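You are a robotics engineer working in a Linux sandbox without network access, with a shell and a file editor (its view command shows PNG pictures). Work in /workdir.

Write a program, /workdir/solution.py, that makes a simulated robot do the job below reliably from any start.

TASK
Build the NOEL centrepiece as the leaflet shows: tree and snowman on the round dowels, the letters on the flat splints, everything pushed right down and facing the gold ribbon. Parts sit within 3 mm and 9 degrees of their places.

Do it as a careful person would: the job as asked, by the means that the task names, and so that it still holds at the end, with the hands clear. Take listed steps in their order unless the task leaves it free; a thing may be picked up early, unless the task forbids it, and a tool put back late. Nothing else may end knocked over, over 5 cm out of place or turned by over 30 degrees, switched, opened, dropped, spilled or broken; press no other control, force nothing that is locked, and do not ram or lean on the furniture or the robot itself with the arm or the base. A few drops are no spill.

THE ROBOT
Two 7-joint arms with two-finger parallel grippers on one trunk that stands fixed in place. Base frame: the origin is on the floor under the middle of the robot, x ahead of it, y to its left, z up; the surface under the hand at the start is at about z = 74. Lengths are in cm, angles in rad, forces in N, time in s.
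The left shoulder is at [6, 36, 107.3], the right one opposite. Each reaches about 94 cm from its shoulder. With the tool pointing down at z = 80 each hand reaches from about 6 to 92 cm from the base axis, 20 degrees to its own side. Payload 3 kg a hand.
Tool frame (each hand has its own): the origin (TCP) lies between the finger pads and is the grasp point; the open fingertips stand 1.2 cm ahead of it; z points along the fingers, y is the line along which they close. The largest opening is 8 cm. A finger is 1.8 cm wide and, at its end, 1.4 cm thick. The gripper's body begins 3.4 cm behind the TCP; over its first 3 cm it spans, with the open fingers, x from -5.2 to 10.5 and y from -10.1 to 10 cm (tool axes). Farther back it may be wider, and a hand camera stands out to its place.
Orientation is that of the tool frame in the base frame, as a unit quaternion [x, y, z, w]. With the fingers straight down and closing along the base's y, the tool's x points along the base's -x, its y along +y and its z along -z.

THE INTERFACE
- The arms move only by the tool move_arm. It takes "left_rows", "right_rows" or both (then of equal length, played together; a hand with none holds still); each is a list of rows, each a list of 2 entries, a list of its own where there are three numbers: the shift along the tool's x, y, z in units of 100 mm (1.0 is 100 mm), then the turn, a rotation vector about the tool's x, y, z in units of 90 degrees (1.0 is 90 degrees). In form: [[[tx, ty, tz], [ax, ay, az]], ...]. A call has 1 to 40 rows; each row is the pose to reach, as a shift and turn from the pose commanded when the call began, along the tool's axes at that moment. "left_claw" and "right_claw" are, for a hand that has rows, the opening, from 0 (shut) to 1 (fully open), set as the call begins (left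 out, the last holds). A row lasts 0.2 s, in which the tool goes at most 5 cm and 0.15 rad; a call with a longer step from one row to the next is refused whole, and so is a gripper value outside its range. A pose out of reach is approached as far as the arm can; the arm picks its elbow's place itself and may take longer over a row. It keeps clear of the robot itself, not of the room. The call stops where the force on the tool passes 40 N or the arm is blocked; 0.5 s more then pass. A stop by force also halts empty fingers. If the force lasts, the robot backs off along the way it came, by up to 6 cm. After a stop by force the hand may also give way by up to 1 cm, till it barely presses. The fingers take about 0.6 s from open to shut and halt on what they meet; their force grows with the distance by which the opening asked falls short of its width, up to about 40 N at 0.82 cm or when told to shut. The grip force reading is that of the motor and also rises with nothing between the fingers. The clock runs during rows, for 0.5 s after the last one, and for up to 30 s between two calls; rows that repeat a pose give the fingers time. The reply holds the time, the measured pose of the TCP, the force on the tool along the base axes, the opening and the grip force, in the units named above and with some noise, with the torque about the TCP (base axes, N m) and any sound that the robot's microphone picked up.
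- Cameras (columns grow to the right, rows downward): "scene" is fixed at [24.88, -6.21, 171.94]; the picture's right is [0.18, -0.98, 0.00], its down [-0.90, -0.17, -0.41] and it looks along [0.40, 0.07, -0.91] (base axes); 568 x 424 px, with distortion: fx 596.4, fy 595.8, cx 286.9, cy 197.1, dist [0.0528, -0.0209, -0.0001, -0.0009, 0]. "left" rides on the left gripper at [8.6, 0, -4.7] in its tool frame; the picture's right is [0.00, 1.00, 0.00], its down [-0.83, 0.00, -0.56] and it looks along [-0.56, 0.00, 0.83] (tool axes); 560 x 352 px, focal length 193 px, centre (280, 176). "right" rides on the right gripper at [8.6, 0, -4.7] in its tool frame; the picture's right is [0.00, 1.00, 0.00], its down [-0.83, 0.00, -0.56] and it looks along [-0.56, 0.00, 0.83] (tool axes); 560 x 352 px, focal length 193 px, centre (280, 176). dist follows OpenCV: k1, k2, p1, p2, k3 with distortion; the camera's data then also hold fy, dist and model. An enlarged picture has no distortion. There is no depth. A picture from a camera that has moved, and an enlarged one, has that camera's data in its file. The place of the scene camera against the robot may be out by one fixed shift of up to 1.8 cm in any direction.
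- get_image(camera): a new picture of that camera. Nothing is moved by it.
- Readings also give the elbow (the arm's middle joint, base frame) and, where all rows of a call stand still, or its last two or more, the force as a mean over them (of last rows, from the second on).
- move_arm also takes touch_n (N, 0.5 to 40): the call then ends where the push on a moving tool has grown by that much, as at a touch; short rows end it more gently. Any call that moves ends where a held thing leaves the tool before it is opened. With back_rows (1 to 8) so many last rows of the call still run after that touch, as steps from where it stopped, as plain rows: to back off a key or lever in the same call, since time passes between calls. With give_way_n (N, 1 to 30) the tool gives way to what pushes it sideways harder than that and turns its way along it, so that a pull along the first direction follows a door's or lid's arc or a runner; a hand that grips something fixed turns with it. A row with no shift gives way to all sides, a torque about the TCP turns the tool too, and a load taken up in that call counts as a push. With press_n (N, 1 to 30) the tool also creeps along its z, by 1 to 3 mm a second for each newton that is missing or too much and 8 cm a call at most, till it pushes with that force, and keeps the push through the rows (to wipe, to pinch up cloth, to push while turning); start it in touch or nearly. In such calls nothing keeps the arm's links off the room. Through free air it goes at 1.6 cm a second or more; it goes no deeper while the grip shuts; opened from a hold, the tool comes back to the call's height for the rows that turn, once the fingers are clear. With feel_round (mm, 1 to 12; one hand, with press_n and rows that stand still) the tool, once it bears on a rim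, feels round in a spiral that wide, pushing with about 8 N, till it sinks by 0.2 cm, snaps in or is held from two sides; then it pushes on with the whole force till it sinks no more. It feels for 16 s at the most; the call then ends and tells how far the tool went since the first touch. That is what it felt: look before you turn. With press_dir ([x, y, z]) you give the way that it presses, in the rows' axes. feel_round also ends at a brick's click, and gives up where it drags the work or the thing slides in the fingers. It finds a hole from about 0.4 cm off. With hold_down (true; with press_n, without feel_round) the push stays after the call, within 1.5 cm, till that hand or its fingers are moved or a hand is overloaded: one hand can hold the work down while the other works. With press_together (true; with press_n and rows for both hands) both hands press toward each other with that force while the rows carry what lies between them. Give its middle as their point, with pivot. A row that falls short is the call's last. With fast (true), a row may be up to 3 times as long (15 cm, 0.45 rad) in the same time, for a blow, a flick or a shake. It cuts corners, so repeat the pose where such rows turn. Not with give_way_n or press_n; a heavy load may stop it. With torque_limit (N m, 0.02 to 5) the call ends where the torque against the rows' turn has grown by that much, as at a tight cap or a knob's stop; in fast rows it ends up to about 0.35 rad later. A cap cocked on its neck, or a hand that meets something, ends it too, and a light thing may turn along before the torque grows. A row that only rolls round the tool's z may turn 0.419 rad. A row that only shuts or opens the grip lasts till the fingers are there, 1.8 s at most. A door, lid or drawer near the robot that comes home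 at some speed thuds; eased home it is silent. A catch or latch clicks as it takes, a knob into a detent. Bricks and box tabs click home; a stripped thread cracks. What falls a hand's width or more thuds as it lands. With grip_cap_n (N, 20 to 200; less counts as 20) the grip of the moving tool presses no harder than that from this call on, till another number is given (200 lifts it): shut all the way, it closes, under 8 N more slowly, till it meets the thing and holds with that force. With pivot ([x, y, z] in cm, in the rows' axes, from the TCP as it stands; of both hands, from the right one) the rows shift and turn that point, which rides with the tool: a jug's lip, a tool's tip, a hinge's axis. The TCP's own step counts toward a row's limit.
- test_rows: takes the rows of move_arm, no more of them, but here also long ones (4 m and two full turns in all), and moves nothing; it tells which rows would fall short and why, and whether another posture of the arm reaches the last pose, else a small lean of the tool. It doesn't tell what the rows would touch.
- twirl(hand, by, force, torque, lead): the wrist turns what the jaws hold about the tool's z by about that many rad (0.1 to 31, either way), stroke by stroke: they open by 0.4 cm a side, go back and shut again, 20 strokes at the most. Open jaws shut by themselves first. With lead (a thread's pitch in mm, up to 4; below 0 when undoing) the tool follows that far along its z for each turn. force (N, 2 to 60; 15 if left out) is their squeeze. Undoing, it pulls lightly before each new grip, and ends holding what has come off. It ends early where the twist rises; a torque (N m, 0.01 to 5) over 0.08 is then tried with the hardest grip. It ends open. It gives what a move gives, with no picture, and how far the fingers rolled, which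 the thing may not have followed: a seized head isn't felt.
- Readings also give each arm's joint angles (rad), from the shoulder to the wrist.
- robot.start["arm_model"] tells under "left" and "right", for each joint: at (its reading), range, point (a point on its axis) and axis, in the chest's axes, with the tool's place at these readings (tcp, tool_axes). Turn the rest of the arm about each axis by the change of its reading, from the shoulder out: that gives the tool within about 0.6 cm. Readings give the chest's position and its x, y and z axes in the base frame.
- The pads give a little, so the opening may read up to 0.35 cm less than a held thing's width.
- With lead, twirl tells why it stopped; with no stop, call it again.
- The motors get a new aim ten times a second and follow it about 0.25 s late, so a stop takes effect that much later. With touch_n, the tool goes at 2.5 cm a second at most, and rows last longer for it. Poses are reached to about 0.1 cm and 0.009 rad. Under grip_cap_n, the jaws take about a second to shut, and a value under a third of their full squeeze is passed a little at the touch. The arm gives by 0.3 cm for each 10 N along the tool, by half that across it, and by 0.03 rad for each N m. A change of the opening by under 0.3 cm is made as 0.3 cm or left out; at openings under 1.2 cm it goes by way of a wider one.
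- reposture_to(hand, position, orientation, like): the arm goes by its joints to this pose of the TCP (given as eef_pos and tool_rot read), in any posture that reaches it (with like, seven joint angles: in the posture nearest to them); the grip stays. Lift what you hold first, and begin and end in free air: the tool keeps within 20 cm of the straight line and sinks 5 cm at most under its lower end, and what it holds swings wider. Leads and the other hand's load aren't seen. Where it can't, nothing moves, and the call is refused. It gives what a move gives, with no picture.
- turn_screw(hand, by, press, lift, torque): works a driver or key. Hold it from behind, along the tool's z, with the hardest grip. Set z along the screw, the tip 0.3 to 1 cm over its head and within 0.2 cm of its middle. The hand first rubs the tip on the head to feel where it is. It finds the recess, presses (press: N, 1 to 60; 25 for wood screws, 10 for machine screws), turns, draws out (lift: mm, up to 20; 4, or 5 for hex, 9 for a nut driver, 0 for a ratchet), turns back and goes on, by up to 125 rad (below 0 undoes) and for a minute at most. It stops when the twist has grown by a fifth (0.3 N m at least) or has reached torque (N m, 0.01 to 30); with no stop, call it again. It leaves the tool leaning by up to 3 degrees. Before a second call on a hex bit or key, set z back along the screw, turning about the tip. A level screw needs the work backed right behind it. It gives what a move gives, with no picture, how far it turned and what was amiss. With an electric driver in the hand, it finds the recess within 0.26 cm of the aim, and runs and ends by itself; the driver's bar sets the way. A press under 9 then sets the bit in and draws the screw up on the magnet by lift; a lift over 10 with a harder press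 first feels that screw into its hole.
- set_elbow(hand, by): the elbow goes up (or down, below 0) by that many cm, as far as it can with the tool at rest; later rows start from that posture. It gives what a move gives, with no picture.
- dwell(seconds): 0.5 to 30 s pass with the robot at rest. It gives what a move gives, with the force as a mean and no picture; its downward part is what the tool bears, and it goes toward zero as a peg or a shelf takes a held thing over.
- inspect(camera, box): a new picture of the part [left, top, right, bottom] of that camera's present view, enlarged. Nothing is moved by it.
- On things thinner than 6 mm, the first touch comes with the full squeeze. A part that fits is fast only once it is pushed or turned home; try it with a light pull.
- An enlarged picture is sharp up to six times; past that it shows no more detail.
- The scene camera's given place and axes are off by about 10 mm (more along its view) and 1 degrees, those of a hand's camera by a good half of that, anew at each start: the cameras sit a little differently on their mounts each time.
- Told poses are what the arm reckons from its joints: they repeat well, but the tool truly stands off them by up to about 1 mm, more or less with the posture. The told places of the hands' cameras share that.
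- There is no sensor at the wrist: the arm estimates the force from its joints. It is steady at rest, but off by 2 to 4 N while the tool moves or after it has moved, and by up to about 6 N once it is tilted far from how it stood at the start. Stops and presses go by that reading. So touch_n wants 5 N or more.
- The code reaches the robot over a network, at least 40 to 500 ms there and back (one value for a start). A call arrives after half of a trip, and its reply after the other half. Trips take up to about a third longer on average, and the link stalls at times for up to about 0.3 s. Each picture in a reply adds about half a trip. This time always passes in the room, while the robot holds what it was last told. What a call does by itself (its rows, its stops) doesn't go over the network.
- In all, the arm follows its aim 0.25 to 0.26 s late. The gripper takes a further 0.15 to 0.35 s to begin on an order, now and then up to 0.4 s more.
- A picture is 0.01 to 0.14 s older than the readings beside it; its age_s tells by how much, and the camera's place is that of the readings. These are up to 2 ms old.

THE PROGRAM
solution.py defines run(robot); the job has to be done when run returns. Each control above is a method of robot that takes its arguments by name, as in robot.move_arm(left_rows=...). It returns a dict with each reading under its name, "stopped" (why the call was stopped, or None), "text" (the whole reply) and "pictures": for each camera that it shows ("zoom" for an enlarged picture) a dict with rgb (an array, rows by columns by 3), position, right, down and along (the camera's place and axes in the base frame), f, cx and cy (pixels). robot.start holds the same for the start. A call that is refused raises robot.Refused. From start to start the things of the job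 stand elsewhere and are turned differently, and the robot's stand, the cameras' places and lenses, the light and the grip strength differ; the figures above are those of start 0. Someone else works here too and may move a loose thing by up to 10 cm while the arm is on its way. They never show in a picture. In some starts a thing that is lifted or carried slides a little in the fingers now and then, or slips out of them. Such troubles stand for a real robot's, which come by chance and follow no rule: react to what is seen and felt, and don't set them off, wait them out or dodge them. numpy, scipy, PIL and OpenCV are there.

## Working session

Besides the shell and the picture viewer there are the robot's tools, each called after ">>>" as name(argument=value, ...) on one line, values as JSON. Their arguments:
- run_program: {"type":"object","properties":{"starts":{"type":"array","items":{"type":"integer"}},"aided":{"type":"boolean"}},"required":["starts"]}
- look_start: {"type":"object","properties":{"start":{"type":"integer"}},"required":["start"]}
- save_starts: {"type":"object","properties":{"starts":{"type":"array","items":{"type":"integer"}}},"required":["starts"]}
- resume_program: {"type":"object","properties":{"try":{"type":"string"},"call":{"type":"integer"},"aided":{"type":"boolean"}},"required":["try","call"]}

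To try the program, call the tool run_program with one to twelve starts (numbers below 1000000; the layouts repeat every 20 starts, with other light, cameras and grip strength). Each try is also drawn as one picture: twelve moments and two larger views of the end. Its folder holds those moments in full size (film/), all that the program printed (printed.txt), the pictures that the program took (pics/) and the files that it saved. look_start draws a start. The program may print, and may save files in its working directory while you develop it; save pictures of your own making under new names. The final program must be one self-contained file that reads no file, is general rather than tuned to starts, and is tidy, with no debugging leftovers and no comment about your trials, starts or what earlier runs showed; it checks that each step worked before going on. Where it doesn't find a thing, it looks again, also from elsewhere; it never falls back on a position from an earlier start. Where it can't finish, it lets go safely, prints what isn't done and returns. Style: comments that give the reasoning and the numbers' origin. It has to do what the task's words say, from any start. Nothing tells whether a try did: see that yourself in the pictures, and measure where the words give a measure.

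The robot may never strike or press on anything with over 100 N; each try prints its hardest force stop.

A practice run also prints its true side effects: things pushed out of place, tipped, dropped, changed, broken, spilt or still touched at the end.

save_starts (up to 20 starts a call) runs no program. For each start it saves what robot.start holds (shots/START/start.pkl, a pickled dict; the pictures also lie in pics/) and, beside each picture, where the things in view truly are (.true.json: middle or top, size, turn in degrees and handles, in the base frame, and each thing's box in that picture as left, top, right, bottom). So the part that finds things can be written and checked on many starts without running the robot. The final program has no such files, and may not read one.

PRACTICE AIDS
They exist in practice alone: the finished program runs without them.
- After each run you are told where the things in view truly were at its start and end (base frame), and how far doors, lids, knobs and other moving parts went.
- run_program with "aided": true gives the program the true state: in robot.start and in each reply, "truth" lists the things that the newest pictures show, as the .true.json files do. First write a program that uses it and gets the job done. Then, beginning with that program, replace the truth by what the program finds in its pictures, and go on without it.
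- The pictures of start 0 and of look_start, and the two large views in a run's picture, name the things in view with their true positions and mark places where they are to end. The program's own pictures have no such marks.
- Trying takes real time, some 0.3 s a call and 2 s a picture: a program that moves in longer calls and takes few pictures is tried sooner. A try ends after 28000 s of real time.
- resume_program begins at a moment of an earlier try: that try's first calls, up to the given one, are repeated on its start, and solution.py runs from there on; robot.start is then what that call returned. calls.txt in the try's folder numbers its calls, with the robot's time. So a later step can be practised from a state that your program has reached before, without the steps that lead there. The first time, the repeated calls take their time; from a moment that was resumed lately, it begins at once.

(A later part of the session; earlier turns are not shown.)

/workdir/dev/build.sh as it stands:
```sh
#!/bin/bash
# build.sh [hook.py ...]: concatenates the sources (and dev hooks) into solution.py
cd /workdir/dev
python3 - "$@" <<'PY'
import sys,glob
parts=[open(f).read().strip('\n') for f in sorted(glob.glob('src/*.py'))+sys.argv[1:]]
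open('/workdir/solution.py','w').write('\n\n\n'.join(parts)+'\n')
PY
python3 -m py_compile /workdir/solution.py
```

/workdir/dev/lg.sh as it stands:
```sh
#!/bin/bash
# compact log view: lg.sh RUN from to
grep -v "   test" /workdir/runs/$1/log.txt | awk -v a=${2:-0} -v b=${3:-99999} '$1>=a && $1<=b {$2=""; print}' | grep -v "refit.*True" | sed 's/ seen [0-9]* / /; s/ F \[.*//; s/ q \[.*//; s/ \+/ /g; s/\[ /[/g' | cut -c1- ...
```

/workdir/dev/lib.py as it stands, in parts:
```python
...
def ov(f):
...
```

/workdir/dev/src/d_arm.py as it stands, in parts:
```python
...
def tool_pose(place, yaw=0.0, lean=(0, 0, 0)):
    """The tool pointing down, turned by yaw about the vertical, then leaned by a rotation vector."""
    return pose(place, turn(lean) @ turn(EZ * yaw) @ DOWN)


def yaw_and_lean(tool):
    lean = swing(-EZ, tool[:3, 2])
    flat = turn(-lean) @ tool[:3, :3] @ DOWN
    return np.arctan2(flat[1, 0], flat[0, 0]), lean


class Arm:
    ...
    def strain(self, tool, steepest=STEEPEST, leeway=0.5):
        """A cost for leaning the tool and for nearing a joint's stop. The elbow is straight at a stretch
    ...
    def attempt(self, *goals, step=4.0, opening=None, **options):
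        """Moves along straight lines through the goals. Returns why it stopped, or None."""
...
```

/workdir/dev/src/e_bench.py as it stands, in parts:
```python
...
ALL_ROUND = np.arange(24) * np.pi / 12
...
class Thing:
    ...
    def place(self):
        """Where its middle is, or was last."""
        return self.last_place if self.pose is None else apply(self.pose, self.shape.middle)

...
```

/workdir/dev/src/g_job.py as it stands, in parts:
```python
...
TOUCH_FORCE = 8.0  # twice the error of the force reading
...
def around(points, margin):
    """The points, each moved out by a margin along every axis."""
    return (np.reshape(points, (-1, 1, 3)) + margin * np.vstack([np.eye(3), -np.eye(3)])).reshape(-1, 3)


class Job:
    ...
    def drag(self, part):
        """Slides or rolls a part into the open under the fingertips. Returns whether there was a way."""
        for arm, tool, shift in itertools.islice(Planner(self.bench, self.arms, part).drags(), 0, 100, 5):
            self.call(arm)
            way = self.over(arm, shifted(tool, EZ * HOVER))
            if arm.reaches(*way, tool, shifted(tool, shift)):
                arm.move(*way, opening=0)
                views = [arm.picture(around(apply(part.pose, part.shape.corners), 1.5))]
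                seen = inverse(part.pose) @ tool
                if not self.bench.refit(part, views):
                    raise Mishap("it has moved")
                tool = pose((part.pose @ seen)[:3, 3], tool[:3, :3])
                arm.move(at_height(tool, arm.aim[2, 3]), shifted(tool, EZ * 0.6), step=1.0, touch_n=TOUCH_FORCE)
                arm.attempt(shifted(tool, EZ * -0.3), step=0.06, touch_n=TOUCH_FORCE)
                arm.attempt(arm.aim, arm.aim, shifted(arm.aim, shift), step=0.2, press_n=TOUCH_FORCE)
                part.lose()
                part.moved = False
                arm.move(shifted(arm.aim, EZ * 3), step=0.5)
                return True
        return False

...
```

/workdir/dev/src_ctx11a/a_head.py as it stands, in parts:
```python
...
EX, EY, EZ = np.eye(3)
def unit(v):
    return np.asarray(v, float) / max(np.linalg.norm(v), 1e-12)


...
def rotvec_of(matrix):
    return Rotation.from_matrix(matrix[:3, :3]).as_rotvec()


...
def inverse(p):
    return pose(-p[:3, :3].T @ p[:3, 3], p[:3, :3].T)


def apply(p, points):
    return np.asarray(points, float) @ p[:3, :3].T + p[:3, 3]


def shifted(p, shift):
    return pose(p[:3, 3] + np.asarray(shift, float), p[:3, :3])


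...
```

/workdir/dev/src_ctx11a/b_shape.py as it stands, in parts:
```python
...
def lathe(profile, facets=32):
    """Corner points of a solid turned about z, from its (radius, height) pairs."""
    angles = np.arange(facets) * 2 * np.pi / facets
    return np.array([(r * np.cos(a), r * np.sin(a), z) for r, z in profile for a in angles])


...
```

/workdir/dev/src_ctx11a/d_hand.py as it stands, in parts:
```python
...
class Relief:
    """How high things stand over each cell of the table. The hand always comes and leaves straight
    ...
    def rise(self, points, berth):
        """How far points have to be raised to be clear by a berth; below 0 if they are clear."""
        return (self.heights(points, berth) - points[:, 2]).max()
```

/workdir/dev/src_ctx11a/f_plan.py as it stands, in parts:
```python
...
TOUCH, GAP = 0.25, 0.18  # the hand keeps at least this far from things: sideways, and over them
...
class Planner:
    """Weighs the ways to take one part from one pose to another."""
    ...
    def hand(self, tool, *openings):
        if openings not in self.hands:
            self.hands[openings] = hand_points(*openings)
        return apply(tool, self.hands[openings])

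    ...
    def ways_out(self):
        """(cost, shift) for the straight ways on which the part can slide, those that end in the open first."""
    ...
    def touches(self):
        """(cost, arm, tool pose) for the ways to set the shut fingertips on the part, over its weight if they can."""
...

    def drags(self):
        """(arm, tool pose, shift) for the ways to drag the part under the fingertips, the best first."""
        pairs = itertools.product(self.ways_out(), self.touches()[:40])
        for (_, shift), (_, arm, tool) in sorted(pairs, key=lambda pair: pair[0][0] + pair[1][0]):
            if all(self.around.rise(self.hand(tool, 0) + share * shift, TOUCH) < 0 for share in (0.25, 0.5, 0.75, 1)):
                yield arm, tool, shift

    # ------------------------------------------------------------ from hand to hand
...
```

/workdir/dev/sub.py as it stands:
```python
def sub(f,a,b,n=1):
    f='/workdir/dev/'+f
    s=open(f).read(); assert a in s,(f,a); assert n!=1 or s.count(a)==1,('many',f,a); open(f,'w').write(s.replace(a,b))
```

```bash
cd /workdir/dev; cat > e.py <<'E'
from sub import sub
sub('src/f_plan.py','''    def drags(self):
        """(arm, tool pose, shift) for the ways to drag the part under the fingertips, the best first."""
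        pairs = itertools.product(self.ways_out(), self.touches()[:40])
        for (_, shift), (_, arm, tool) in sorted(pairs, key=lambda pair: pair[0][0] + pair[1][0]):
            if all(self.around.rise(self.hand(tool, 0) + share * shift, TOUCH) < 0 for share in (0.25, 0.5, 0.75, 1)):
                yield arm, tool, shift
''','''    def sweeps(self, tool, shift):
        """Whether the shut hand has room all along a shift."""
        return all(self.around.rise(self.hand(tool, 0) + share * shift, TOUCH) < 0 for share in np.linspace(0, 1, 5))

    def drags(self):
        """(arm, tool pose, shift) for the ways to drag the part under the fingertips, the best first."""
        pairs = itertools.product(self.ways_out(), self.touches()[:40])
        for (_, shift), (_, arm, tool) in sorted(pairs, key=lambda pair: pair[0][0] + pair[1][0]):
            if self.sweeps(tool, shift):
                yield arm, tool, shift

    def pushes(self):
        """The same for the ways to push it from behind, in line with its weight and 5 mm over its ground."""
        itself, points = Relief([(self.part.shape, self.part.pose)], 0), apply(self.part.pose, self.part.shape.skin)
        tools = [tool_pose(points.mean(0), yaw, lean) for lean in (0 * EX, *lathe([(0.4, 0)], 4)) for yaw in ALL_ROUND[::3]]
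        tools = [shifted(tool, EZ * (points[:, 2].min() + 0.5 - self.hand(tool, 0)[:, 2].min())) for tool in tools]
        for (_, shift), tool in itertools.product(self.ways_out(), tools):
            starts = (shifted(tool, -back * unit(shift)) for back in np.arange(2, 7, 0.25))
            start = next((start for start in starts if itself.rise(self.hand(start, 0), TOUCH) < 0), None)
            if start is not None and self.sweeps(start, shift + 2 * TOUCH * unit(shift)):
                yield min(self.arms, key=lambda arm: arm.strain(start)), start, shift + 2 * TOUCH * unit(shift)
''')
sub('src/g_job.py','''        """Slides or rolls a part into the open under the fingertips. Returns whether there was a way."""
        for arm, tool, shift in itertools.islice(Planner(self.bench, self.arms, part).drags(), 0, 100, 5):
''','''        """Slides or rolls a part into the open. Returns whether there was a way. Foam clings to the ground
        as much as to the fingers, so unless it rolls it has to be pushed; the rest goes under the fingertips."""
        planner, pushed = Planner(self.bench, self.arms, part), part.foam and not part.ball
        for arm, tool, shift in itertools.islice(planner.pushes() if pushed else planner.drags(), 0, 100, 5):
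''')
sub('src/g_job.py','''                arm.attempt(shifted(tool, EZ * -0.3), step=0.06, touch_n=TOUCH_FORCE)
                arm.attempt(arm.aim, arm.aim, shifted(arm.aim, shift), step=0.2, press_n=TOUCH_FORCE)
''','''                if pushed:
                    arm.attempt(tool, shifted(tool, shift), step=0.2, touch_n=TOUCH_FORCE)
                else:
                    arm.attempt(shifted(tool, EZ * -0.3), step=0.06, touch_n=TOUCH_FORCE)
                    arm.attempt(arm.aim, arm.aim, shifted(arm.aim, shift), step=0.2, press_n=TOUCH_FORCE)
''')
E
python3 e.py; cat evalrelay.py | head -30; cat > evalpush.py <<'E'
from evalrelay import *
for f in sys.argv[1:]:
    d=ov(f); b=d['bench']; part=d['T'][d['missing'][0]]
    t0=time.process_time(); P=Planner(b,arms,part)
    print(part.name,apply(inverse(b.frame),part.place()),np.degrees(rotvec_of(part.pose)),[(t.name,t.done) for t in b.parts[-4:]])
    print([(round(c,1),s[:2].round(1).tolist()) for c,s in P.ways_out()[:12]])
    for arm,tool,shift in itertools.islice(P.pushes(),0,40,5): print('  ',arm.name,tool[:3,3]-part.place(),np.degrees(yaw_and_lean(tool)[0]).round(),yaw_and_lean(tool)[1],shift,'%.0fs'%(time.process_time()-t0))
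    print('%.0fs'%(time.process_time()-t0))
E
python3 evalpush.py ../runs/046_start46/ov/$(ls ../runs/046_start46/ov | grep find | head -1)
```

```text
from lib import *
import time,os
from evalmem import survey_views
class R:
    start={n+k:v for n in('left','right') for k,v in (('_tool_rot',[0,1,0,0]),('_eef_pos',[50,0,100]),('_contact_force',[0,0,0]),('_gripper_width',8),('_grasp_force',0),('_joint angles',[0]*7))}
arms=[]; arms+=[Arm(R,'left',arms),Arm(R,'right',arms)]
def bench_of(s):
    f=f'/tmp/bench_{s}.pkl'
    if not os.path.exists(f):
        D,views=survey_views(s); b=Bench(D['cal']['left']['plinth']); b.find(views)
        print('missing',[t.name for t in b.things if t.pose is None])
        pickle.dump((b.frame,[t.pose for t in b.things]),open(f,'wb'))
    fr,ps=pickle.load(open(f,'rb')); b=Bench(fr)
    for t,p in zip(b.things,ps): t.pose=p
    return b
def say(p):
    g=p.grip.tool
    return f"{p.arm.name[0]} c {p.cost:.1f} w {p.grip.width:.1f} at {(g[:3,3]+.3*g[:3,2]).round(1)}"
def lean(t): return round(np.degrees(np.arccos(np.clip(-t[2,2],-1,1))))
if __name__=='__main__':
    b=bench_of(int(sys.argv[1])); rng=np.random.default_rng(int(sys.argv[1])); only=sys.argv[2:]
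    for k,part in enumerate(b.parts):
        if not only or str(k) in only:
          sh=part.shape
          downs=list(resting_sides(sh)) if not part.ball else [EX,EY,-EX,EZ,unit((1,0,1)),unit((0,1,1)),unit((1,1,-1)),unit((-1,1,0)),unit((-1,.5,.4)),unit((-1,.5,-.3))]
          kept=[]
          for d in downs:
            if d[2]<-0.9 or any(ax@d@o>0.95 for o in kept for ax in turns_about_z(np.eye(3),part.symmetry)): continue
            kept.append(d)
            spot=Planner(b,arms,part).free_spots()[0]
the E [2.192 0.989 0.952] [-116.182   20.936  116.114] [('the N', True), ('the L', True), ('the O', True), ('the E', False)]
[(np.float64(2.2), [-0.4, -0.9]), (np.float64(2.2), [-0.0, -1.0]), (np.float64(2.6), [3.7, -1.5]), (np.float64(2.7), [4.6, -1.9]), (np.float64(2.8), [5.5, -2.3]), (np.float64(3.0), [-0.0, -3.0]), (np.float64(3.1), [-1.4, -1.4]), (np.float64(3.1), [-0.8, -1.8]), (np.float64(3.1), [-0.0, -2.0]), (np.float64(3.2), [0.0, 1.0]), (np.float64(3.2), [-0.4, 0.9]), (np.float64(3.2), [-0.7, 0.7])]
   right [ 5.037 -2.268  1.18 ] 90.0 [ 0.   0.4 -0. ] [-1.386  0.574  0.   ] 2s
   left [ 5.706 -0.163  1.18 ] -90.0 [ 0.   0.4 -0. ] [-1.5  0.   0. ] 2s
5s
```

```bash
cd /workdir/dev; ./build.sh hook_log.py
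```

```text
(no output)
```

>>> run_program(starts=[57,58,59,60,61,62,63,64])

```text
start 57: the program ran to its end; ended at 2923 s after 1920 calls; force stops 0; side effects: none; picture: runs/049_start57/film.png
truly, at the start (base frame, cm): round bamboo dowel middle [59.1, 28.9, 80.4], turned -90.0 degrees; round bamboo dowel middle [59.1, 25.0, 80.4], turned -90.0 degrees; flat bamboo splint middle [39.3, 31.8, 76.5], turned -90.0 degrees; flat bamboo splint middle [39.3, 29.2, 76.5], turned -90.0 degrees; flat bamboo splint middle [39.3, 26.6, 76.5], turned -90.0 degrees; flat bamboo splint middle [39.3, 24.0, 76.5], turned -90.0 degrees; largest green tree tier middle [50.8, 19.0, 75.9], turned -90.0 degrees; large green tree tier middle [54.2, 26.0, 75.9], turned 86.0 degrees; small green tree tier middle [33.2, 32.3, 75.7], turned -131.0 degrees; smallest green tree tier middle [42.8, 18.8, 75.9], turned -90.0 degrees; gold tree star middle [46.0, 24.7, 77.1], turned -171.0 degrees; snowman body middle [71.9, -30.0, 76.2], turned -129.0 degrees; snowman head middle [58.7, -24.5, 76.6], turned -90.0 degrees; black snowman hat middle [62.6, -36.6, 75.9], turned 79.0 degrees; red letter n middle [46.9, -34.8, 78.0], turned 30.0 degrees; red letter o middle [38.1, -21.7, 78.0], turned -13.0 degrees
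truly, at the end (base frame, cm): flat bamboo splint middle [42.2, 10.6, 77.2], turned -90.0 degrees; flat bamboo splint middle [42.3, -9.1, 77.2], turned 90.0 degrees; largest green tree tier middle [48.4, 7.2, 78.7], turned -102.0 degrees; large green tree tier middle [48.4, 7.2, 80.7], turned 33.0 degrees; small green tree tier middle [48.4, 7.2, 82.7], turned 123.0 degrees; smallest green tree tier middle [48.4, 7.2, 84.7], turned -74.0 degrees; gold tree star middle [48.4, 7.2, 87.9], turned 90.0 degrees; snowman body middle [48.4, -7.2, 79.9], turned -90.0 degrees; snowman head middle [47.9, -7.2, 83.9], turned -90.0 degrees; black snowman hat middle [48.4, -7.2, 86.7], turned 110.0 degrees; red letter n middle [42.2, 8.8, 80.8], turned -90.0 degrees; red letter o middle [58.3, -0.2, 75.9], turned -1.0 degrees; red letter e middle [38.8, -30.2, 78.0], turned 20.0 degrees; red letter l middle [42.3, -9.2, 80.8], turned -90.0 degrees
the body: it is turned
the body: it is turned
the head: it is turned
the O: it is not in the hand
the O: the other hand missed it
the O: it is not in the hand
Not done: the O, the E

start 58: the program ran to its end; ended at 1424 s after 1317 calls; force stops 0; side effects: none; picture: runs/049_start58/film.png
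truly, at the start (base frame, cm): round bamboo dowel middle [59.1, 23.9, 80.4], turned -90.0 degrees; round bamboo dowel middle [59.1, 20.0, 80.4], turned -90.0 degrees; flat bamboo splint middle [39.3, 26.8, 76.5], turned -90.0 degrees; flat bamboo splint middle [39.3, 24.2, 76.5], turned -90.0 degrees; flat bamboo splint middle [39.3, 21.6, 76.5], turned -90.0 degrees; flat bamboo splint middle [39.3, 19.0, 76.5], turned -90.0 degrees; largest green tree tier middle [50.8, 14.0, 75.9], turned -90.0 degrees; large green tree tier middle [45.3, 23.1, 75.9], turned 180.0 degrees; small green tree tier middle [33.2, 30.7, 75.7], turned -88.0 degrees; smallest green tree tier middle [42.8, 13.8, 75.9], turned -90.0 degrees; gold tree star middle [59.2, 12.0, 77.1], turned -90.0 degrees; snowman body middle [57.6, -18.1, 77.1], turned -165.0 degrees; snowman head middle [61.8, -30.7, 76.6], turned -173.0 degrees; black snowman hat middle [62.1, -36.9, 75.9], turned 167.0 degrees; red letter n middle [51.4, -34.4, 78.0], turned 173.0 degrees; red letter o middle [44.5, -27.9, 78.0], turned -12.0 degrees
truly, at the end (base frame, cm): flat bamboo splint middle [42.3, -14.0, 77.2], turned 90.0 degrees; largest green tree tier middle [48.4, 2.3, 78.7], turned -105.0 degrees; large green tree tier middle [48.4, 2.3, 80.7], turned 120.0 degrees; small green tree tier middle [48.4, 2.3, 82.7], turned 165.0 degrees; smallest green tree tier middle [48.4, 2.3, 84.7], turned -89.0 degrees; gold tree star middle [48.4, 2.3, 87.9], turned -89.0 degrees; snowman body middle [48.4, -12.1, 79.9], turned -82.0 degrees; snowman head middle [47.9, -12.1, 83.9], turned -90.0 degrees; black snowman hat middle [48.4, -12.1, 86.7], turned -148.0 degrees; red letter n middle [42.3, 3.9, 80.8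], turned -90.0 degrees; red letter o middle [42.2, -2.4, 80.8], turned 90.0 degrees; red letter e middle [42.2, -8.3, 80.8], turned -91.0 degrees; red letter l middle [42.2, -14.0, 80.8], turned -90.0 degrees
the body: it is turned
the head: it is turned
the body: it is turned
The centrepiece is built.

start 59: the program ran to its end; ended at 2091 s after 1791 calls; force stops 0; side effects: none; picture: runs/049_start59/film.png
truly, at the start (base frame, cm): round bamboo dowel middle [54.1, 28.9, 80.4], turned -90.0 degrees; round bamboo dowel middle [54.3, 25.1, 80.4], turned -90.0 degrees; largest green tree tier middle [45.8, 19.0, 75.9], turned -90.0 degrees; large green tree tier middle [39.4, 34.0, 75.9], turned 70.0 degrees; small green tree tier middle [27.8, 28.3, 75.6], turned 137.0 degrees; smallest green tree tier middle [37.7, 21.4, 75.9], turned -124.0 degrees; gold tree star middle [54.2, 17.0, 77.1], turned -90.0 degrees; snowman body middle [52.2, -11.5, 77.1], turned 28.0 degrees; snowman head middle [59.0, -34.7, 76.6], turned 33.0 degrees; black snowman hat middle [31.6, -30.2, 75.9], turned 177.0 degrees; red letter n middle [41.3, -31.1, 78.0], turned -134.0 degrees; red letter o middle [36.1, -23.3, 78.0], turned 174.0 degrees; red letter e middle [32.1, -36.3, 78.0], turned -104.0 degrees; red letter l middle [42.3, -21.7, 78.0], turned 126.0 degrees; centrepiece leaflet middle [72.4, -6.3, 87.3], turned -87.0 degrees; centrepiece work board middle [43.8, 0.0, 75.6], turned -90.0 degrees
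truly, at the end (base frame, cm): largest green tree tier middle [43.4, 7.2, 78.7], turned -107.0 degrees; large green tree tier middle [43.4, 7.3, 80.7], turned 122.0 degrees; small green tree tier middle [43.4, 7.3, 82.7], turned 135.0 degrees; smallest green tree tier middle [43.4, 7.3, 84.7], turned -170.0 degrees; gold tree star middle [43.4, 7.3, 87.9], turned -90.0 degrees; snowman body middle [43.4, -7.2, 79.9], turned -90.0 degrees; snowman head middle [42.9, -7.2, 83.9], turned -90.0 degrees; black snowman hat middle [43.4, -7.1, 86.7], turned 164.0 degrees; red letter n middle [37.2, 8.9, 80.8], turned -91.0 degrees; red letter o middle [37.2, 2.6, 80.8], turned 90.0 degrees; red letter e middle [37.3, -3.3, 80.8], turned -90.0 degrees; red letter l middle [37.3, -9.1, 80.8], turned -90.0 degrees
the small tier: it is not on its seat
the body: it is turned
the head: it is turned
the E: it is not in the hand
The centrepiece is built.

start 60: the program ran to its end; ended at 1430 s after 1363 calls; force stops 0; side effects: none; picture: runs/049_start60/film.png
truly, at the start (base frame, cm): round bamboo dowel middle [74.1, 23.9, 80.4], turned -90.0 degrees; round bamboo dowel middle [74.3, 20.1, 80.4], turned -90.0 degrees; flat bamboo splint middle [54.3, 19.0, 76.5], turned -90.0 degrees; largest green tree tier middle [65.8, 14.0, 75.9], turned -90.0 degrees; large green tree tier middle [48.1, 20.3, 75.7], turned 165.0 degrees; small green tree tier middle [68.3, 23.6, 75.9], turned 31.0 degrees; smallest green tree tier middle [60.3, 19.5, 75.9], turned -107.0 degrees; gold tree star middle [74.2, 12.0, 77.1], turned -90.0 degrees; snowman body middle [74.2, -21.5, 77.1], turned -90.0 degrees; snowman head middle [67.8, -34.6, 76.6],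 turned 95.0 degrees; black snowman hat middle [63.3, -42.0, 75.9], turned 147.0 degrees; red letter n middle [60.4, -30.0, 78.0], turned 110.0 degrees; red letter o middle [56.3, -25.3, 78.0], turned -90.0 degrees; red letter e middle [55.2, -33.6, 78.0], turned 61.0 degrees; red letter l middle [68.7, -27.1, 78.0], turned -161.0 degrees; white foam plinth middle [60.8, -5.0, 76.3], turned -90.0 degrees
truly, at the end (base frame, cm): flat bamboo splint middle [57.3, -14.0, 77.2], turned -90.0 degrees; flat bamboo splint middle [57.3, 5.7, 77.2], turned -90.0 degrees; largest green tree tier middle [63.4, 2.3, 78.7], turned -122.0 degrees; large green tree tier middle [63.4, 2.3, 80.7], turned -90.0 degrees; small green tree tier middle [63.4, 2.3, 82.7], turned -10.0 degrees; smallest green tree tier middle [63.4, 2.3, 84.7], turned -120.0 degrees; gold tree star middle [63.4, 2.3, 87.9], turned -89.0 degrees; snowman body middle [63.5, -12.1, 79.9], turned -94.0 degrees; snowman head middle [62.9, -12.0, 83.9], turned -92.0 degrees; black snowman hat middle [63.5, -12.1, 86.7], turned 130.0 degrees; red letter n middle [57.2, 3.9, 80.8], turned -90.0 degrees; red letter o middle [57.3, -2.4, 80.8], turned -90.0 degrees; red letter e middle [57.3, -8.4, 80.8], turned -90.0 degrees; red letter l middle [57.2, -14.1, 80.8], turned -90.0 degrees
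the body: it is turned
The centrepiece is built.

start 61: the program ran to its end; ended at 2083 s after 1337 calls; force stops 0; side effects: none; picture: runs/049_start61/film.png
truly, at the start (base frame, cm): round bamboo dowel middle [54.1, 33.9, 80.4], turned -90.0 degrees; round bamboo dowel middle [54.1, 30.0, 80.4], turned -90.0 degrees; flat bamboo splint middle [34.3, 36.8, 76.5], turned -90.0 degrees; flat bamboo splint middle [34.3, 34.2, 76.5], turned -90.0 degrees; flat bamboo splint middle [34.3, 31.6, 76.5], turned -90.0 degrees; largest green tree tier middle [45.8, 24.0, 75.9], turned -90.0 degrees; large green tree tier middle [32.9, 43.8, 75.7], turned -178.0 degrees; small green tree tier middle [49.5, 40.6, 75.9], turned -52.0 degrees; smallest green tree tier middle [37.8, 23.8, 75.9], turned -90.0 degrees; gold tree star middle [54.2, 22.0, 77.1], turned -90.0 degrees; snowman body middle [53.7, -8.0, 77.1], turned -103.0 degrees; snowman head middle [42.7, -31.7, 76.6], turned -169.0 degrees; black snowman hat middle [30.4, -24.0, 75.9], turned 77.0 degrees; red letter n middle [45.9, -26.3, 78.0], turned 2.0 degrees; red letter o middle [36.3, -15.4, 78.0], turned -90.0 degrees; red letter e middle [33.8, -32.0, 78.0], turned 1.0 degrees
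truly, at the end (base frame, cm): largest green tree tier middle [43.4, 12.1, 78.7], turned -107.0 degrees; large green tree tier middle [43.3, 12.1, 80.7], turned -176.0 degrees; small green tree tier middle [43.3, 12.1, 82.7], turned -77.0 degrees; smallest green tree tier middle [43.4, 12.1, 84.7], turned -91.0 degrees; gold tree star middle [43.4, 12.1, 87.9], turned -92.0 degrees; snowman body middle [43.4, -2.2, 79.9], turned -90.0 degrees; snowman head middle [42.9, -2.2, 83.9], turned -90.0 degrees; black snowman hat middle [43.4, -2.2, 86.7], turned 78.0 degrees; red letter n middle [37.2, 13.8, 80.8], turned -90.0 degrees; red letter o middle [37.2, 7.5, 80.8], turned -90.0 degrees; red letter e middle [37.2, 1.6, 80.8], turned -90.0 degrees; red letter l middle [37.3, -4.2, 80.8], turned -90.0 degrees
the head: it is turned
The centrepiece is built.

start 62: the program ran to its end; ended at 1638 s after 1460 calls; force stops 0; side effects: none; picture: runs/049_start62/film.png
truly, at the start (base frame, cm): round bamboo dowel middle [59.1, 18.9, 80.4], turned -90.0 degrees; round bamboo dowel middle [59.1, 15.0, 80.4], turned -90.0 degrees; largest green tree tier middle [50.8, 9.0, 75.9], turned -90.0 degrees; large green tree tier middle [50.8, 17.0, 75.9], turned -90.0 degrees; small green tree tier middle [34.0, 22.7, 75.9], turned -115.0 degrees; smallest green tree tier middle [42.8, 8.8, 75.9], turned -90.0 degrees; gold tree star middle [59.2, 7.0, 77.1], turned -90.0 degrees; snowman body middle [57.5, -28.0, 77.1], turned -166.0 degrees; snowman head middle [44.6, -39.7, 76.6], turned -12.0 degrees; black snowman hat middle [61.9, -39.1, 75.9], turned 73.0 degrees; red letter n middle [52.6, -44.1, 78.0], turned 139.0 degrees; red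 letter o middle [43.1, -33.2, 78.0], turned -147.0 degrees; red letter e middle [35.9, -44.2, 78.0], turned -106.0 degrees; red letter l middle [53.8, -34.3, 78.0], turned -16.0 degrees; centrepiece leaflet middle [78.0, -2.0, 87.3], turned -86.0 degrees; white foam plinth middle [45.8, -10.0, 76.3], turned -90.0 degrees
truly, at the end (base frame, cm): flat bamboo splint middle [42.3, -19.0, 77.2], turned 90.0 degrees; largest green tree tier middle [48.4, -2.7, 78.7], turned -115.0 degrees; large green tree tier middle [48.4, -2.7, 80.7], turned -105.0 degrees; small green tree tier middle [48.4, -2.7, 82.7], turned 15.0 degrees; smallest green tree tier middle [48.4, -2.7, 84.7], turned -105.0 degrees; gold tree star middle [48.4, -2.7, 87.9], turned -91.0 degrees; snowman body middle [48.4, -17.1, 79.9], turned -90.0 degrees; snowman head middle [47.9, -17.0, 83.9], turned -96.0 degrees; black snowman hat middle [48.4, -17.1, 86.7], turned -141.0 degrees; red letter n middle [42.2, -1.0, 80.8], turned -90.0 degrees; red letter o middle [42.3, -7.3, 80.8], turned -90.0 degrees; red letter e middle [42.3, -13.4, 80.8], turned -90.0 degrees; red letter l middle [42.2, -19.0, 80.8], turned -90.0 degrees
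the body: it has moved
the N: stopped in row 8 (right hand): the held thing left the tool; the commanded pose is now the measured one
the head: it is turned
The centrepiece is built.

start 63: the program ran to its end; ended at 1412 s after 1327 calls; force stops 0; side effects: none; picture: runs/049_start63/film.png
truly, at the start (base frame, cm): round bamboo dowel middle [74.1, 33.9, 80.4], turned -90.0 degrees; round bamboo dowel middle [74.3, 30.1, 80.4], turned -90.0 degrees; flat bamboo splint middle [54.3, 34.2, 76.5], turned -90.0 degrees; flat bamboo splint middle [54.3, 31.6, 76.5], turned -90.0 degrees; flat bamboo splint middle [54.3, 29.0, 76.5], turned -90.0 degrees; largest green tree tier middle [65.8, 24.0, 75.9], turned -90.0 degrees; large green tree tier middle [77.1, 40.0, 75.9], turned 179.0 degrees; small green tree tier middle [49.9, 31.8, 75.9], turned 159.0 degrees; smallest green tree tier middle [57.5, 25.7, 75.9], turned -25.0 degrees; gold tree star middle [74.2, 22.0, 77.1], turned -90.0 degrees; snowman body middle [75.4, -7.6, 77.1], turned 138.0 degrees; snowman head middle [56.0, -22.4, 76.6], turned 146.0 degrees; black snowman hat middle [70.5, -27.1, 75.9], turned -113.0 degrees; red letter n middle [64.8, -24.4, 78.0], turned -90.0 degrees; red letter o middle [56.3, -15.4, 78.0], turned -90.0 degrees; red letter e middle [58.9, -31.8, 78.0], turned -113.0 degrees
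truly, at the end (base frame, cm): largest green tree tier middle [63.5, 12.2, 78.7], turned -110.0 degrees; large green tree tier middle [63.5, 12.2, 80.7], turned 163.0 degrees; small green tree tier middle [63.5, 12.3, 82.7], turned 104.0 degrees; smallest green tree tier middle [63.5, 12.3, 84.7], turned -31.0 degrees; gold tree star middle [63.4, 12.3, 87.9], turned -90.0 degrees; snowman body middle [63.5, -2.1, 79.9], turned -90.0 degrees; snowman head middle [62.9, -2.1, 83.9], turned -90.0 degrees; black snowman hat middle [63.5, -2.1, 86.7], turned -128.0 degrees; red letter n middle [57.3, 13.9, 80.8], turned -90.0 degrees; red letter o middle [57.2, 7.6, 80.8], turned -90.0 degrees; red letter e middle [57.3, 1.7, 80.8], turned -90.0 degrees; red letter l middle [57.3, -4.1, 80.8], turned -90.0 degrees
the head: it is turned
The centrepiece is built.

start 64: the program ran to its end; ended at 2502 s after 1874 calls; force stops 1, the hardest at 40 N; side effects: none; picture: runs/049_start64/film.png
truly, at the start (base frame, cm): round bamboo dowel middle [59.1, 18.9, 80.4], turned -90.0 degrees; round bamboo dowel middle [59.1, 15.0, 80.4], turned -90.0 degrees; flat bamboo splint middle [39.3, 21.8, 76.5], turned -90.0 degrees; flat bamboo splint middle [39.3, 19.2, 76.5], turned -90.0 degrees; flat bamboo splint middle [39.3, 16.6, 76.5], turned -90.0 degrees; flat bamboo splint middle [39.3, 14.0, 76.5], turned -90.0 degrees; largest green tree tier middle [50.8, 9.0, 75.9], turned -90.0 degrees; large green tree tier middle [34.9, 27.8, 75.9], turned 79.0 degrees; small green tree tier middle [33.3, -0.6, 75.7], turned -169.0 degrees; smallest green tree tier middle [42.8, 8.8, 75.9], turned -90.0 degrees; gold tree star middle [62.3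, 13.7, 77.1], turned 97.0 degrees; snowman body middle [68.3, -35.5, 76.2], turned -165.0 degrees; snowman head middle [54.7, -34.7, 76.6], turned -124.0 degrees; black snowman hat middle [60.2, -46.2, 75.9], turned 101.0 degrees; red letter n middle [49.2, -43.6, 78.0], turned 164.0 degrees; red letter o middle [43.5, -29.1, 78.0], turned -63.0 degrees
truly, at the end (base frame, cm): round bamboo dowel middle [62.9, -21.4, 75.7], turned -146.0 degrees; flat bamboo splint middle [42.2, -19.1, 77.2], turned 90.0 degrees; largest green tree tier middle [48.4, -2.8, 78.7], turned -104.0 degrees; large green tree tier middle [48.4, -2.8, 80.7], turned -54.0 degrees; small green tree tier middle [48.4, -2.8, 82.7], turned 62.0 degrees; smallest green tree tier middle [48.4, -2.8, 84.7], turned -91.0 degrees; gold tree star middle [48.4, -2.8, 87.9], turned 89.0 degrees; snowman body middle [48.4, -17.2, 79.9], turned -90.0 degrees; snowman head middle [60.2, -18.6, 76.5], turned -125.0 degrees; black snowman hat middle [65.4, -18.6, 75.0], turned -90.0 degrees; red letter n middle [42.2, -1.1, 80.8], turned -90.0 degrees; red letter o middle [42.2, -7.4, 80.8], turned -90.0 degrees; red letter e middle [42.2, -13.5, 80.8], turned -90.0 degrees; red letter l middle [42.3, -19.1, 80.8], turned -90.0 degrees
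the body: it is turned
the head: it is turned and leaning
the head: the fingers have no room
Not done: the head
```

```bash
cd /workdir/dev; ./lg.sh 049_start64 | awk '/BUILD 7 /{f=1} /BUILD 10 /{f=0} f' | cut -c1-150 | head -70; echo ...; ./lg.sh 049_start64 | awk '/BUILD 17 /{f=1} f' | cut -c1-170 | head -50
```

```text
461 == BUILD 7 the body
464 untwist left [-0.12 -0.63 -0.29 2.26 -0.17 1.5 -0.34]
476 study the body (array([68.5, -35.5, 76.3]), 'up', array([0., -0., 1.]), 'yaw -75') [65] sc 0.86 d [-0.02 0.04 0.17] r [0.5 -1.4 -0.4] n1
477 PICK the body right cost 1.20 w 5.0 open 6.4 at [-0. -0. 2.2] from [68.5 -35.5 76.3] yaw -75 to [48.5 -17.2 77.6] yaw 0 lean [0. -0.] rise 3.21
485 STOP row 4 (right hand): the held thing left the tool [] [68.42, -35.51, 76.58] [0.0, 0.2, 1.4]
490 close 4.00 True 3.96 1.2
491 hand w 3.96 N 1.2 rel [0.03 0.05 0.06] [0.1 -0.7 0.4] [68] sc 0.80 n 1 z 76.59
494 hand w 3.96 N 1.2 rel [0.02 0.05 0.06] [0.1 -0.8 0.4] [69] sc 0.81 n 1 z 79.60
503 sight [0.09 -0.01 0.04] [70] sc 0.97 d [0.16 -0.04 0.06] r [-0.2 0.1 0. ] n1
506 hand w 4.0 N 1.7 rel [0.03 0.04 0.06] [0.1 -0.6 0.4] [71] sc 0.83 n 1 z 93.06
508 hand w 4.0 N 1.5 rel [0.03 0.05 0.06] [0.1 -0.6 0.4] [72] sc 0.78 n 1 z 90.28
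512 hand w 4.03 N 3.4 rel [0.02 0.04 -0.04] [0. -0.9 0.4] [73] sc 0.85 n 3 z 88.56
512 sink 0.55 True foot [-0.02 -0.04 0.13]
516 let go w 4.68 0.0
541 examine the body (array([0.02, 0.01, 0.06]), 'yaw 17.9 tilt 0.3') [74] sc 0.79 seen 155
543 ADJUST the body right cost 4.34 w 5.0 open 6.4 at [-0. -0. 2.2] from [48.5 -17.2 79.9] yaw 18 to [48.5 -17.2 77.6] yaw 0 lean [-0. 48.] rise 0.00
555 close 4.65 True 4.72 0.4
556 let go w 4.64 0.8
581 examine the body (array([0.07, 0.01, 0.06]), 'yaw -0.0 tilt 0.3') [76] sc 0.81 seen 153
581 == BUILD 8 the head
593 study the head (array([54.8, -34.7, 76.7]), 'up', array([0., -0., 1.]), 'yaw -34') [77] sc 0.84 d [-0.01 -0. 0.04] r [0.1 -0.7 3.6] n1
596 untwist right [-0.12 -0.64 -0.29 2.26 -0.17 1.49 -0.34]
597 PICK the head right cost 1.04 w 3.9 open 5.3 at [-0. -0. 1.8] from [54.8 -34.7 76.7] yaw -79 to [48.5 -17.2 82.1] yaw -45 lean [8. 8.] rise 0.00
610 close 2.90 True 2.92 2.1
611 hand w 2.92 N 2.1 rel [0.04 0.05 0. ] [-0.2 0.1 1.5] [80] sc 0.85 n 1 z 76.90
614 hand w 2.92 N 1.8 rel [0.04 0.05 0. ] [-0.2 -0. 1.4] [81] sc 0.85 n 1 z 79.95
623 sight [0.12 0. 0.06] [82] sc 0.97 d [0.04 0. 0.03] r [-0.1 -0.1 -0.1] n1
626 hand w 2.92 N 2.5 rel [0.01 0.04 0.03] [-0.5 0.3 1.5] [83] sc 0.87 n 1 z 92.48
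628 hand w 2.92 N 2.0 rel [0.02 0.04 0.02] [-0.8 0.4 1.4] [84] sc 0.85 n 1 z 89.77
632 hand w 2.95 N 2.6 rel [0.05 0.04 -0.08] [-0.6 0.5 1.6] [85] sc 0.83 n 3 z 88.03
632 sink 0.55 True foot [-0.1 -0.08 0.13]
636 let go w 3.6 1.0
661 examine the head (array([0.03, -0.08, 0.07]), 'yaw 1.2 tilt 0.4') [86] sc 0.87 seen 144
661 == BUILD 9 the hat
662 PICK the hat right cost 0.94 w 2.2 open 3.6 at [0. 0. 1.4] from [60.4 -46.2 75.8] yaw 41 to [48.5 -17.2 85.6] yaw 75 lean [0. -0.] rise 0.00
673 close 0.00 True 1.44 14.2
674 hand w 1.44 N 14.2 rel [-0.07 0.03 0.03] [-0.1 -1.3 -0.1] [89] sc 0.93 n 1 z 76.54
677 hand w 1.4 N 15.7 rel [-0.06 0.03 0.03] [0. -1.1 -0. ] [90] sc 0.94 n 1 z 79.52
686 sight [0. -0.02 0.04] [91] sc 0.89 d [-0.12 0. -0.02] r [0.2 0.1 0. ] n1
689 hand w 1.4 N 15.7 rel [-0.05 0.04 0.02] [-0.1 -0.9 0.1] [92] sc 0.90 n 1 z 92.06
691 hand w 1.4 N 15.3 rel [-0.05 0.04 0.02] [0. -0.7 0.1] [93] sc 0.91 n 1 z 89.45
695 hand w 1.4 N 15.5 rel [-0.05 0.04 0.02] [-0.1 -0.8 0.1] [94] sc 0.91 n 3 z 87.80
695 sink 0.55 True foot [0.02 -0.02 0.16]
698 hand w 2.2 N 17.2 rel [-0.01 0.04 0.05] [0. -0.2 -0.1] [95] sc 0.95 n 3 z 87.31
698 sink 0.8000000000000007 True foot [-0.02 -0.05 0.03]
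698 let go w 2.2 17.2
711 examine the hat (array([0.04, -0.11, 0.03]), 'yaw -13.7 tilt 0.6') [96] sc 0.90 seen 66
...
1135 == BUILD 17 the E
1138 PICK the E right cost 1.07 w 2.0 open 3.4 at [0. 0. 5.6] from [36. -46.1 77.8] yaw 28 to [38. -44. 74.8] yaw 90 lean [-12. -0.] rise 0.00
1154 close 1.85 True 1.91 1.2
1155 hand w 1.91 N 1.2 rel [0.04 0.04 -0.02] [0.1 -0. 0.2] [171] sc 0.99 n 1 z 80.68
1158 hand w 1.91 N 1.6 rel [0.04 0.04 -0.02] [0.1 0.1 0.2] [172] sc 0.99 n 1 z 83.65
1163 hand w 1.91 N 2.2 rel [0.05 0.04 0.04] [0.1 0.1 0.2] [173] sc 1.00 n 1 z 82.16
1165 let go w 1.87 1.6
1183 study the E (array([38., -44., 78.]), 'up', array([0., 0., 1.]), 'yaw -180') [174] sc 0.97 d [0.04 -0.03 0.02] r [0.1 -0.1 0.2] n5
1184 PICK the E right cost 1.08 w 2.0 open 3.4 at [0. 0. 5.6] from [38. -44. 78.] yaw -90 to [42.3 -13.4 77.6] yaw 90 lean [-12. -0.] rise 0.00
1201 close 1.85 True 1.87 2.4
1202 hand w 1.87 N 2.4 rel [-0.04 0.04 0.06] [0.1 0.2 0.2] [177] sc 0.99 n 1 z 80.77
1205 hand w 1.87 N 2.1 rel [-0.04 0.04 0.06] [0.1 0.2 0.2] [178] sc 0.99 n 1 z 83.74
1214 sight [0.13 0.03 -0.01] [179] sc 0.86 d [0.15 -0.03 -0.03] r [0. 0.1 0.2] n1
1217 hand w 1.91 N 2.1 rel [0.01 0.04 0.32] [0.1 -0.2 0.1] [180] sc 0.96 n 1 z 95.24
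1219 hand w 1.94 N 3.2 rel [-0.02 0.04 0.35] [0.1 -0.2 0.1] [181] sc 0.95 n 2 z 86.14
1223 hand w 1.94 N 3.8 rel [-0.09 0.03 0.41] [0.1 -0.8 -0. ] [182] sc 0.91 n 50 z 84.33
1223 sink 0.55 True foot [-0.07 0.09 -0.15]
1226 hand w 1.94 N 3.7 rel [-0.02 0.06 0.32] [-1.7 -0.2 -0.7] [183] sc 0.80 n 50 z 83.78
1226 sink 1.1 True foot [-0.27 0.04 0.05]
1226 let go w 1.94 3.7
1239 examine the E (array([0.13, -0.01, 0.01]), 'yaw -0.2 tilt 0.1') [184] sc 0.98 seen 102
1248 examine the largest tier (array([0.16, -0.02, 0.12]), 'yaw -13.8 tilt 0.2') [185] sc 0.97 seen 44
1257 examine the large tier (array([0.17, -0.02, 0.1 ]), 'yaw 114.8 tilt 0.5') [186] sc 0.85 seen 38
1266 examine the small tier (array([0.21, -0.01, 0.08]), 'yaw 62.6 tilt 0.6') [187] sc 0.80 seen 32
1275 examine the smallest tier (array([0.15, -0. , 0.12]), 'yaw -13.9 tilt 0.6') [188] sc 0.82 seen 19
1284 examine the star (array([0.14, -0.01, 0.07]), 'yaw -1.2 tilt 0.1') [189] sc 0.82 seen 70
1305 examine the body (array([0.13, 0.04, 0.07]), 'yaw -0.5 tilt 0.6') [190] sc 0.83 seen 107
1326 examine the head (array([0.22, 0.19, 0.3 ]), 'yaw -25.0 tilt 30.0') [191] sc 0.83 seen 46
1327 PICK the head right cost 3.53 w 3.9 open 5.3 at [0.1 -0.1 2.1] from [48.2 -17. 84.2] yaw 122 to [58.9 -16.5 75.2] yaw -32 lean [3. 2.] rise 0.00
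1340 close 2.90 True 3.13 7.9
1341 hand w 3.13 N 7.9 rel [0.03 0.02 0.07] [-0.1 -11.3 -0.6] [194] sc 0.55 n 78 z 84.42
1352 close 3.05 True 3.2 4.3
1353 hand w 3.2 N 4.3 rel [-0. 0.02 0.03] [-0.1 0.1 0.3] [196] sc 0.54 n 78 z 84.41
1363 close 3.20 True 3.28 2.1
1364 hand w 3.28 N 2.1 rel [0.06 0.02 0.06] [-0.1 -11.2 -0.4] [198] sc 0.59 n 78 z 84.42
1367 hand w 3.28 N 1.9 rel [0.08 0.02 0.06] [-0.3 -11.4 -0.4] [199] sc 0.62 n 78 z 91.66
1372 hand w 3.24 N 1.4 rel [0.12 0.04 0.04] [0. -14.5 -0.2] [200] sc 0.82 n 1 z 78.93
1374 let go w 3.24 1.4
1414 find: missing [] found [('the head', [59.7, -17.4, 77.2], 112)] cpu 2
1414 study the head (array([59.7, -17.4, 77.2]), 'up', array([0.93, 0.06, -0.37]), 'yaw 54')
1414 DRAG the head [59.69 -17.35 77.18]
1421 dragged to [61.37 -16.97 82.17]
1445 find: missing [] found [('the head', [60.0, -16.3, 76.7], 78)] cpu 2
1457 study the head (array([60. , -16.3, 76.7]), 'up', array([0.88, -0.42, 0.21]), 'yaw -135') [204] sc 0.75 d [-0.02 -0. -0.01] r [-0.2 1.2 0.9] n1
1457 DRAG the head [59.96 -16.29 76.68]
1464 dragged to [61.76 -16.63 82.17]
1488 find: missing [] found [('the head', [60.4, -16.2, 76.7], 76)] cpu 2
1500 study the head (array([60.2, -16.1, 76.7]), 'up', array([0.88, -0.43, 0.19]), 'yaw -135') [207] sc 0.75 d [-0.01 -0.01 -0.01] r [0.9 2.2 0.2] n1
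1500 DRAG the head [60.24 -16.11 76.68]
1507 dragged to [61.84 -15.7 82.17]
```

```bash
cd /workdir/dev; cat src/c_wsearch.py | sed -n 70,118p; R=../runs/049_start64/ov; python3 mont.py -c 1 $R/190_*.jpg $R/191_*.jpg; ./lg.sh 049_start64 1305 1327 | head; grep -c test ../runs/049_start64/log.txt
```

```text
                keep = np.flatnonzero(shape.paints[index] == list(PAINTS).index(shape.paint))
                if len(keep) > 10:
                    keep = keep[np.linspace(0, len(keep) - 1, 48).astype(int)]
                    painted, edges = view.paint_maps(shape.paint)
                    directions = np.round(np.arctan2(normals[keep, 1], normals[keep, 0]) * 8 / np.pi).astype(int) % 8
                    shifts = (group - centre)[:, None]
                    scores.append(edges[(directions, *view.nearest(points[keep] + shifts))].mean(1)
                                  * (0.3 + painted[view.nearest(body + shifts)].mean(1) / 255))
            if len(scores) > 1:
                score = np.sum(scores, 0) / (len(scores) + 0.3)
                found.append((score.max(), shifted(placed, group[score.argmax()] - centre)))
    kept = []
    for _, placed in sorted(found, key=lambda entry: -entry[0]):
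        if all(np.linalg.norm(apply(placed, shape.middle) - apply(other, shape.middle)) > 0.8
               or gap(placed, other)[1] > 0.7 for other in kept):
            kept.append(placed)
            if len(kept) == count:
                break
    return kept


def best_turn(shape, placed, views, others=()):
    """A ball's outline says nothing of its turn, and most letters look the same upside down. Of the turns
    that keep the outline, this is the one that puts bores, slots, beads and nose on spots of their paints."""
    if shape.paint == "white":
        pivot, spins = shape.pieces[0].middle, np.array(turns_about_z(np.eye(3), 48))
        choices = [axes for up in spiral(300) for axes in turn(swing(EZ, up)) @ spins]
    else:
        pivot = shape.middle
        choices = [placed[:3, :3] @ flip for flip in map(turn, np.pi * np.eye(3))
                   if shape.distance((shape.corners - pivot) @ flip + pivot).max() < 0.1]
    choices = np.array([placed[:3, :3], *choices])
    spots = [(paint, middle, normal, 0.35) for paint, middle, normal, _ in shape.marks]
    spots += [("orange", shape.pieces[1].middle, -EX, -0.2)] if shape is HEAD else []
    centre, score = apply(placed, pivot), 0.15 * len(views) * (choices[:, 2, 2] > 0.995)  # most often it stands
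    for view in views:
        scale, eye = view.scale(centre), view.camera[:3, 3]
        front = centre + shape.radius * unit(eye - centre)
        if any(other.hides(apply(inverse(where), eye), apply(inverse(where), front[None]))[0] for other, where in others):
            continue
        view = view.cut(view.project(centre[None]), 6 * scale)[0]
        fine, coarse = view.colours(0.05 * scale), view.colours(0.4 * scale)
        contrast = np.clip(np.linalg.norm(fine - coarse, axis=2) / (coarse.max(2) + 0.1) / 0.3 - 0.2, 0, 1)
        contrast *= fine.min(2) < coarse.min(2)
        for paint, middle, normal, facing in spots:
            shown = cv2.GaussianBlur(likeness(fine, list(PAINTS).index(paint)) * contrast, (0, 0), 0.15 * scale)
            sees = choices @ normal @ unit(eye - centre) > facing
            score = score + sees * (np.minimum(2 * shown[view.nearest(centre + choices @ (middle - pivot))], 1) - 0.15)
    return pose(centre, choices[score.argmax()]) @ pose(-pivot)
1305 examine the body (array([0.13, 0.04, 0.07]), 'yaw -0.5 tilt 0.6') [190] sc 0.83 seen 107
1326 examine the head (array([0.22, 0.19, 0.3 ]), 'yaw -25.0 tilt 30.0') [191] sc 0.83 seen 46
1327 PICK the head right cost 3.53 w 3.9 open 5.3 at [0.1 -0.1 2.1] from [48.2 -17. 84.2] yaw 122 to [58.9 -16.5 75.2] yaw -32 lean [3. 2.] rise 0.00
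2
```

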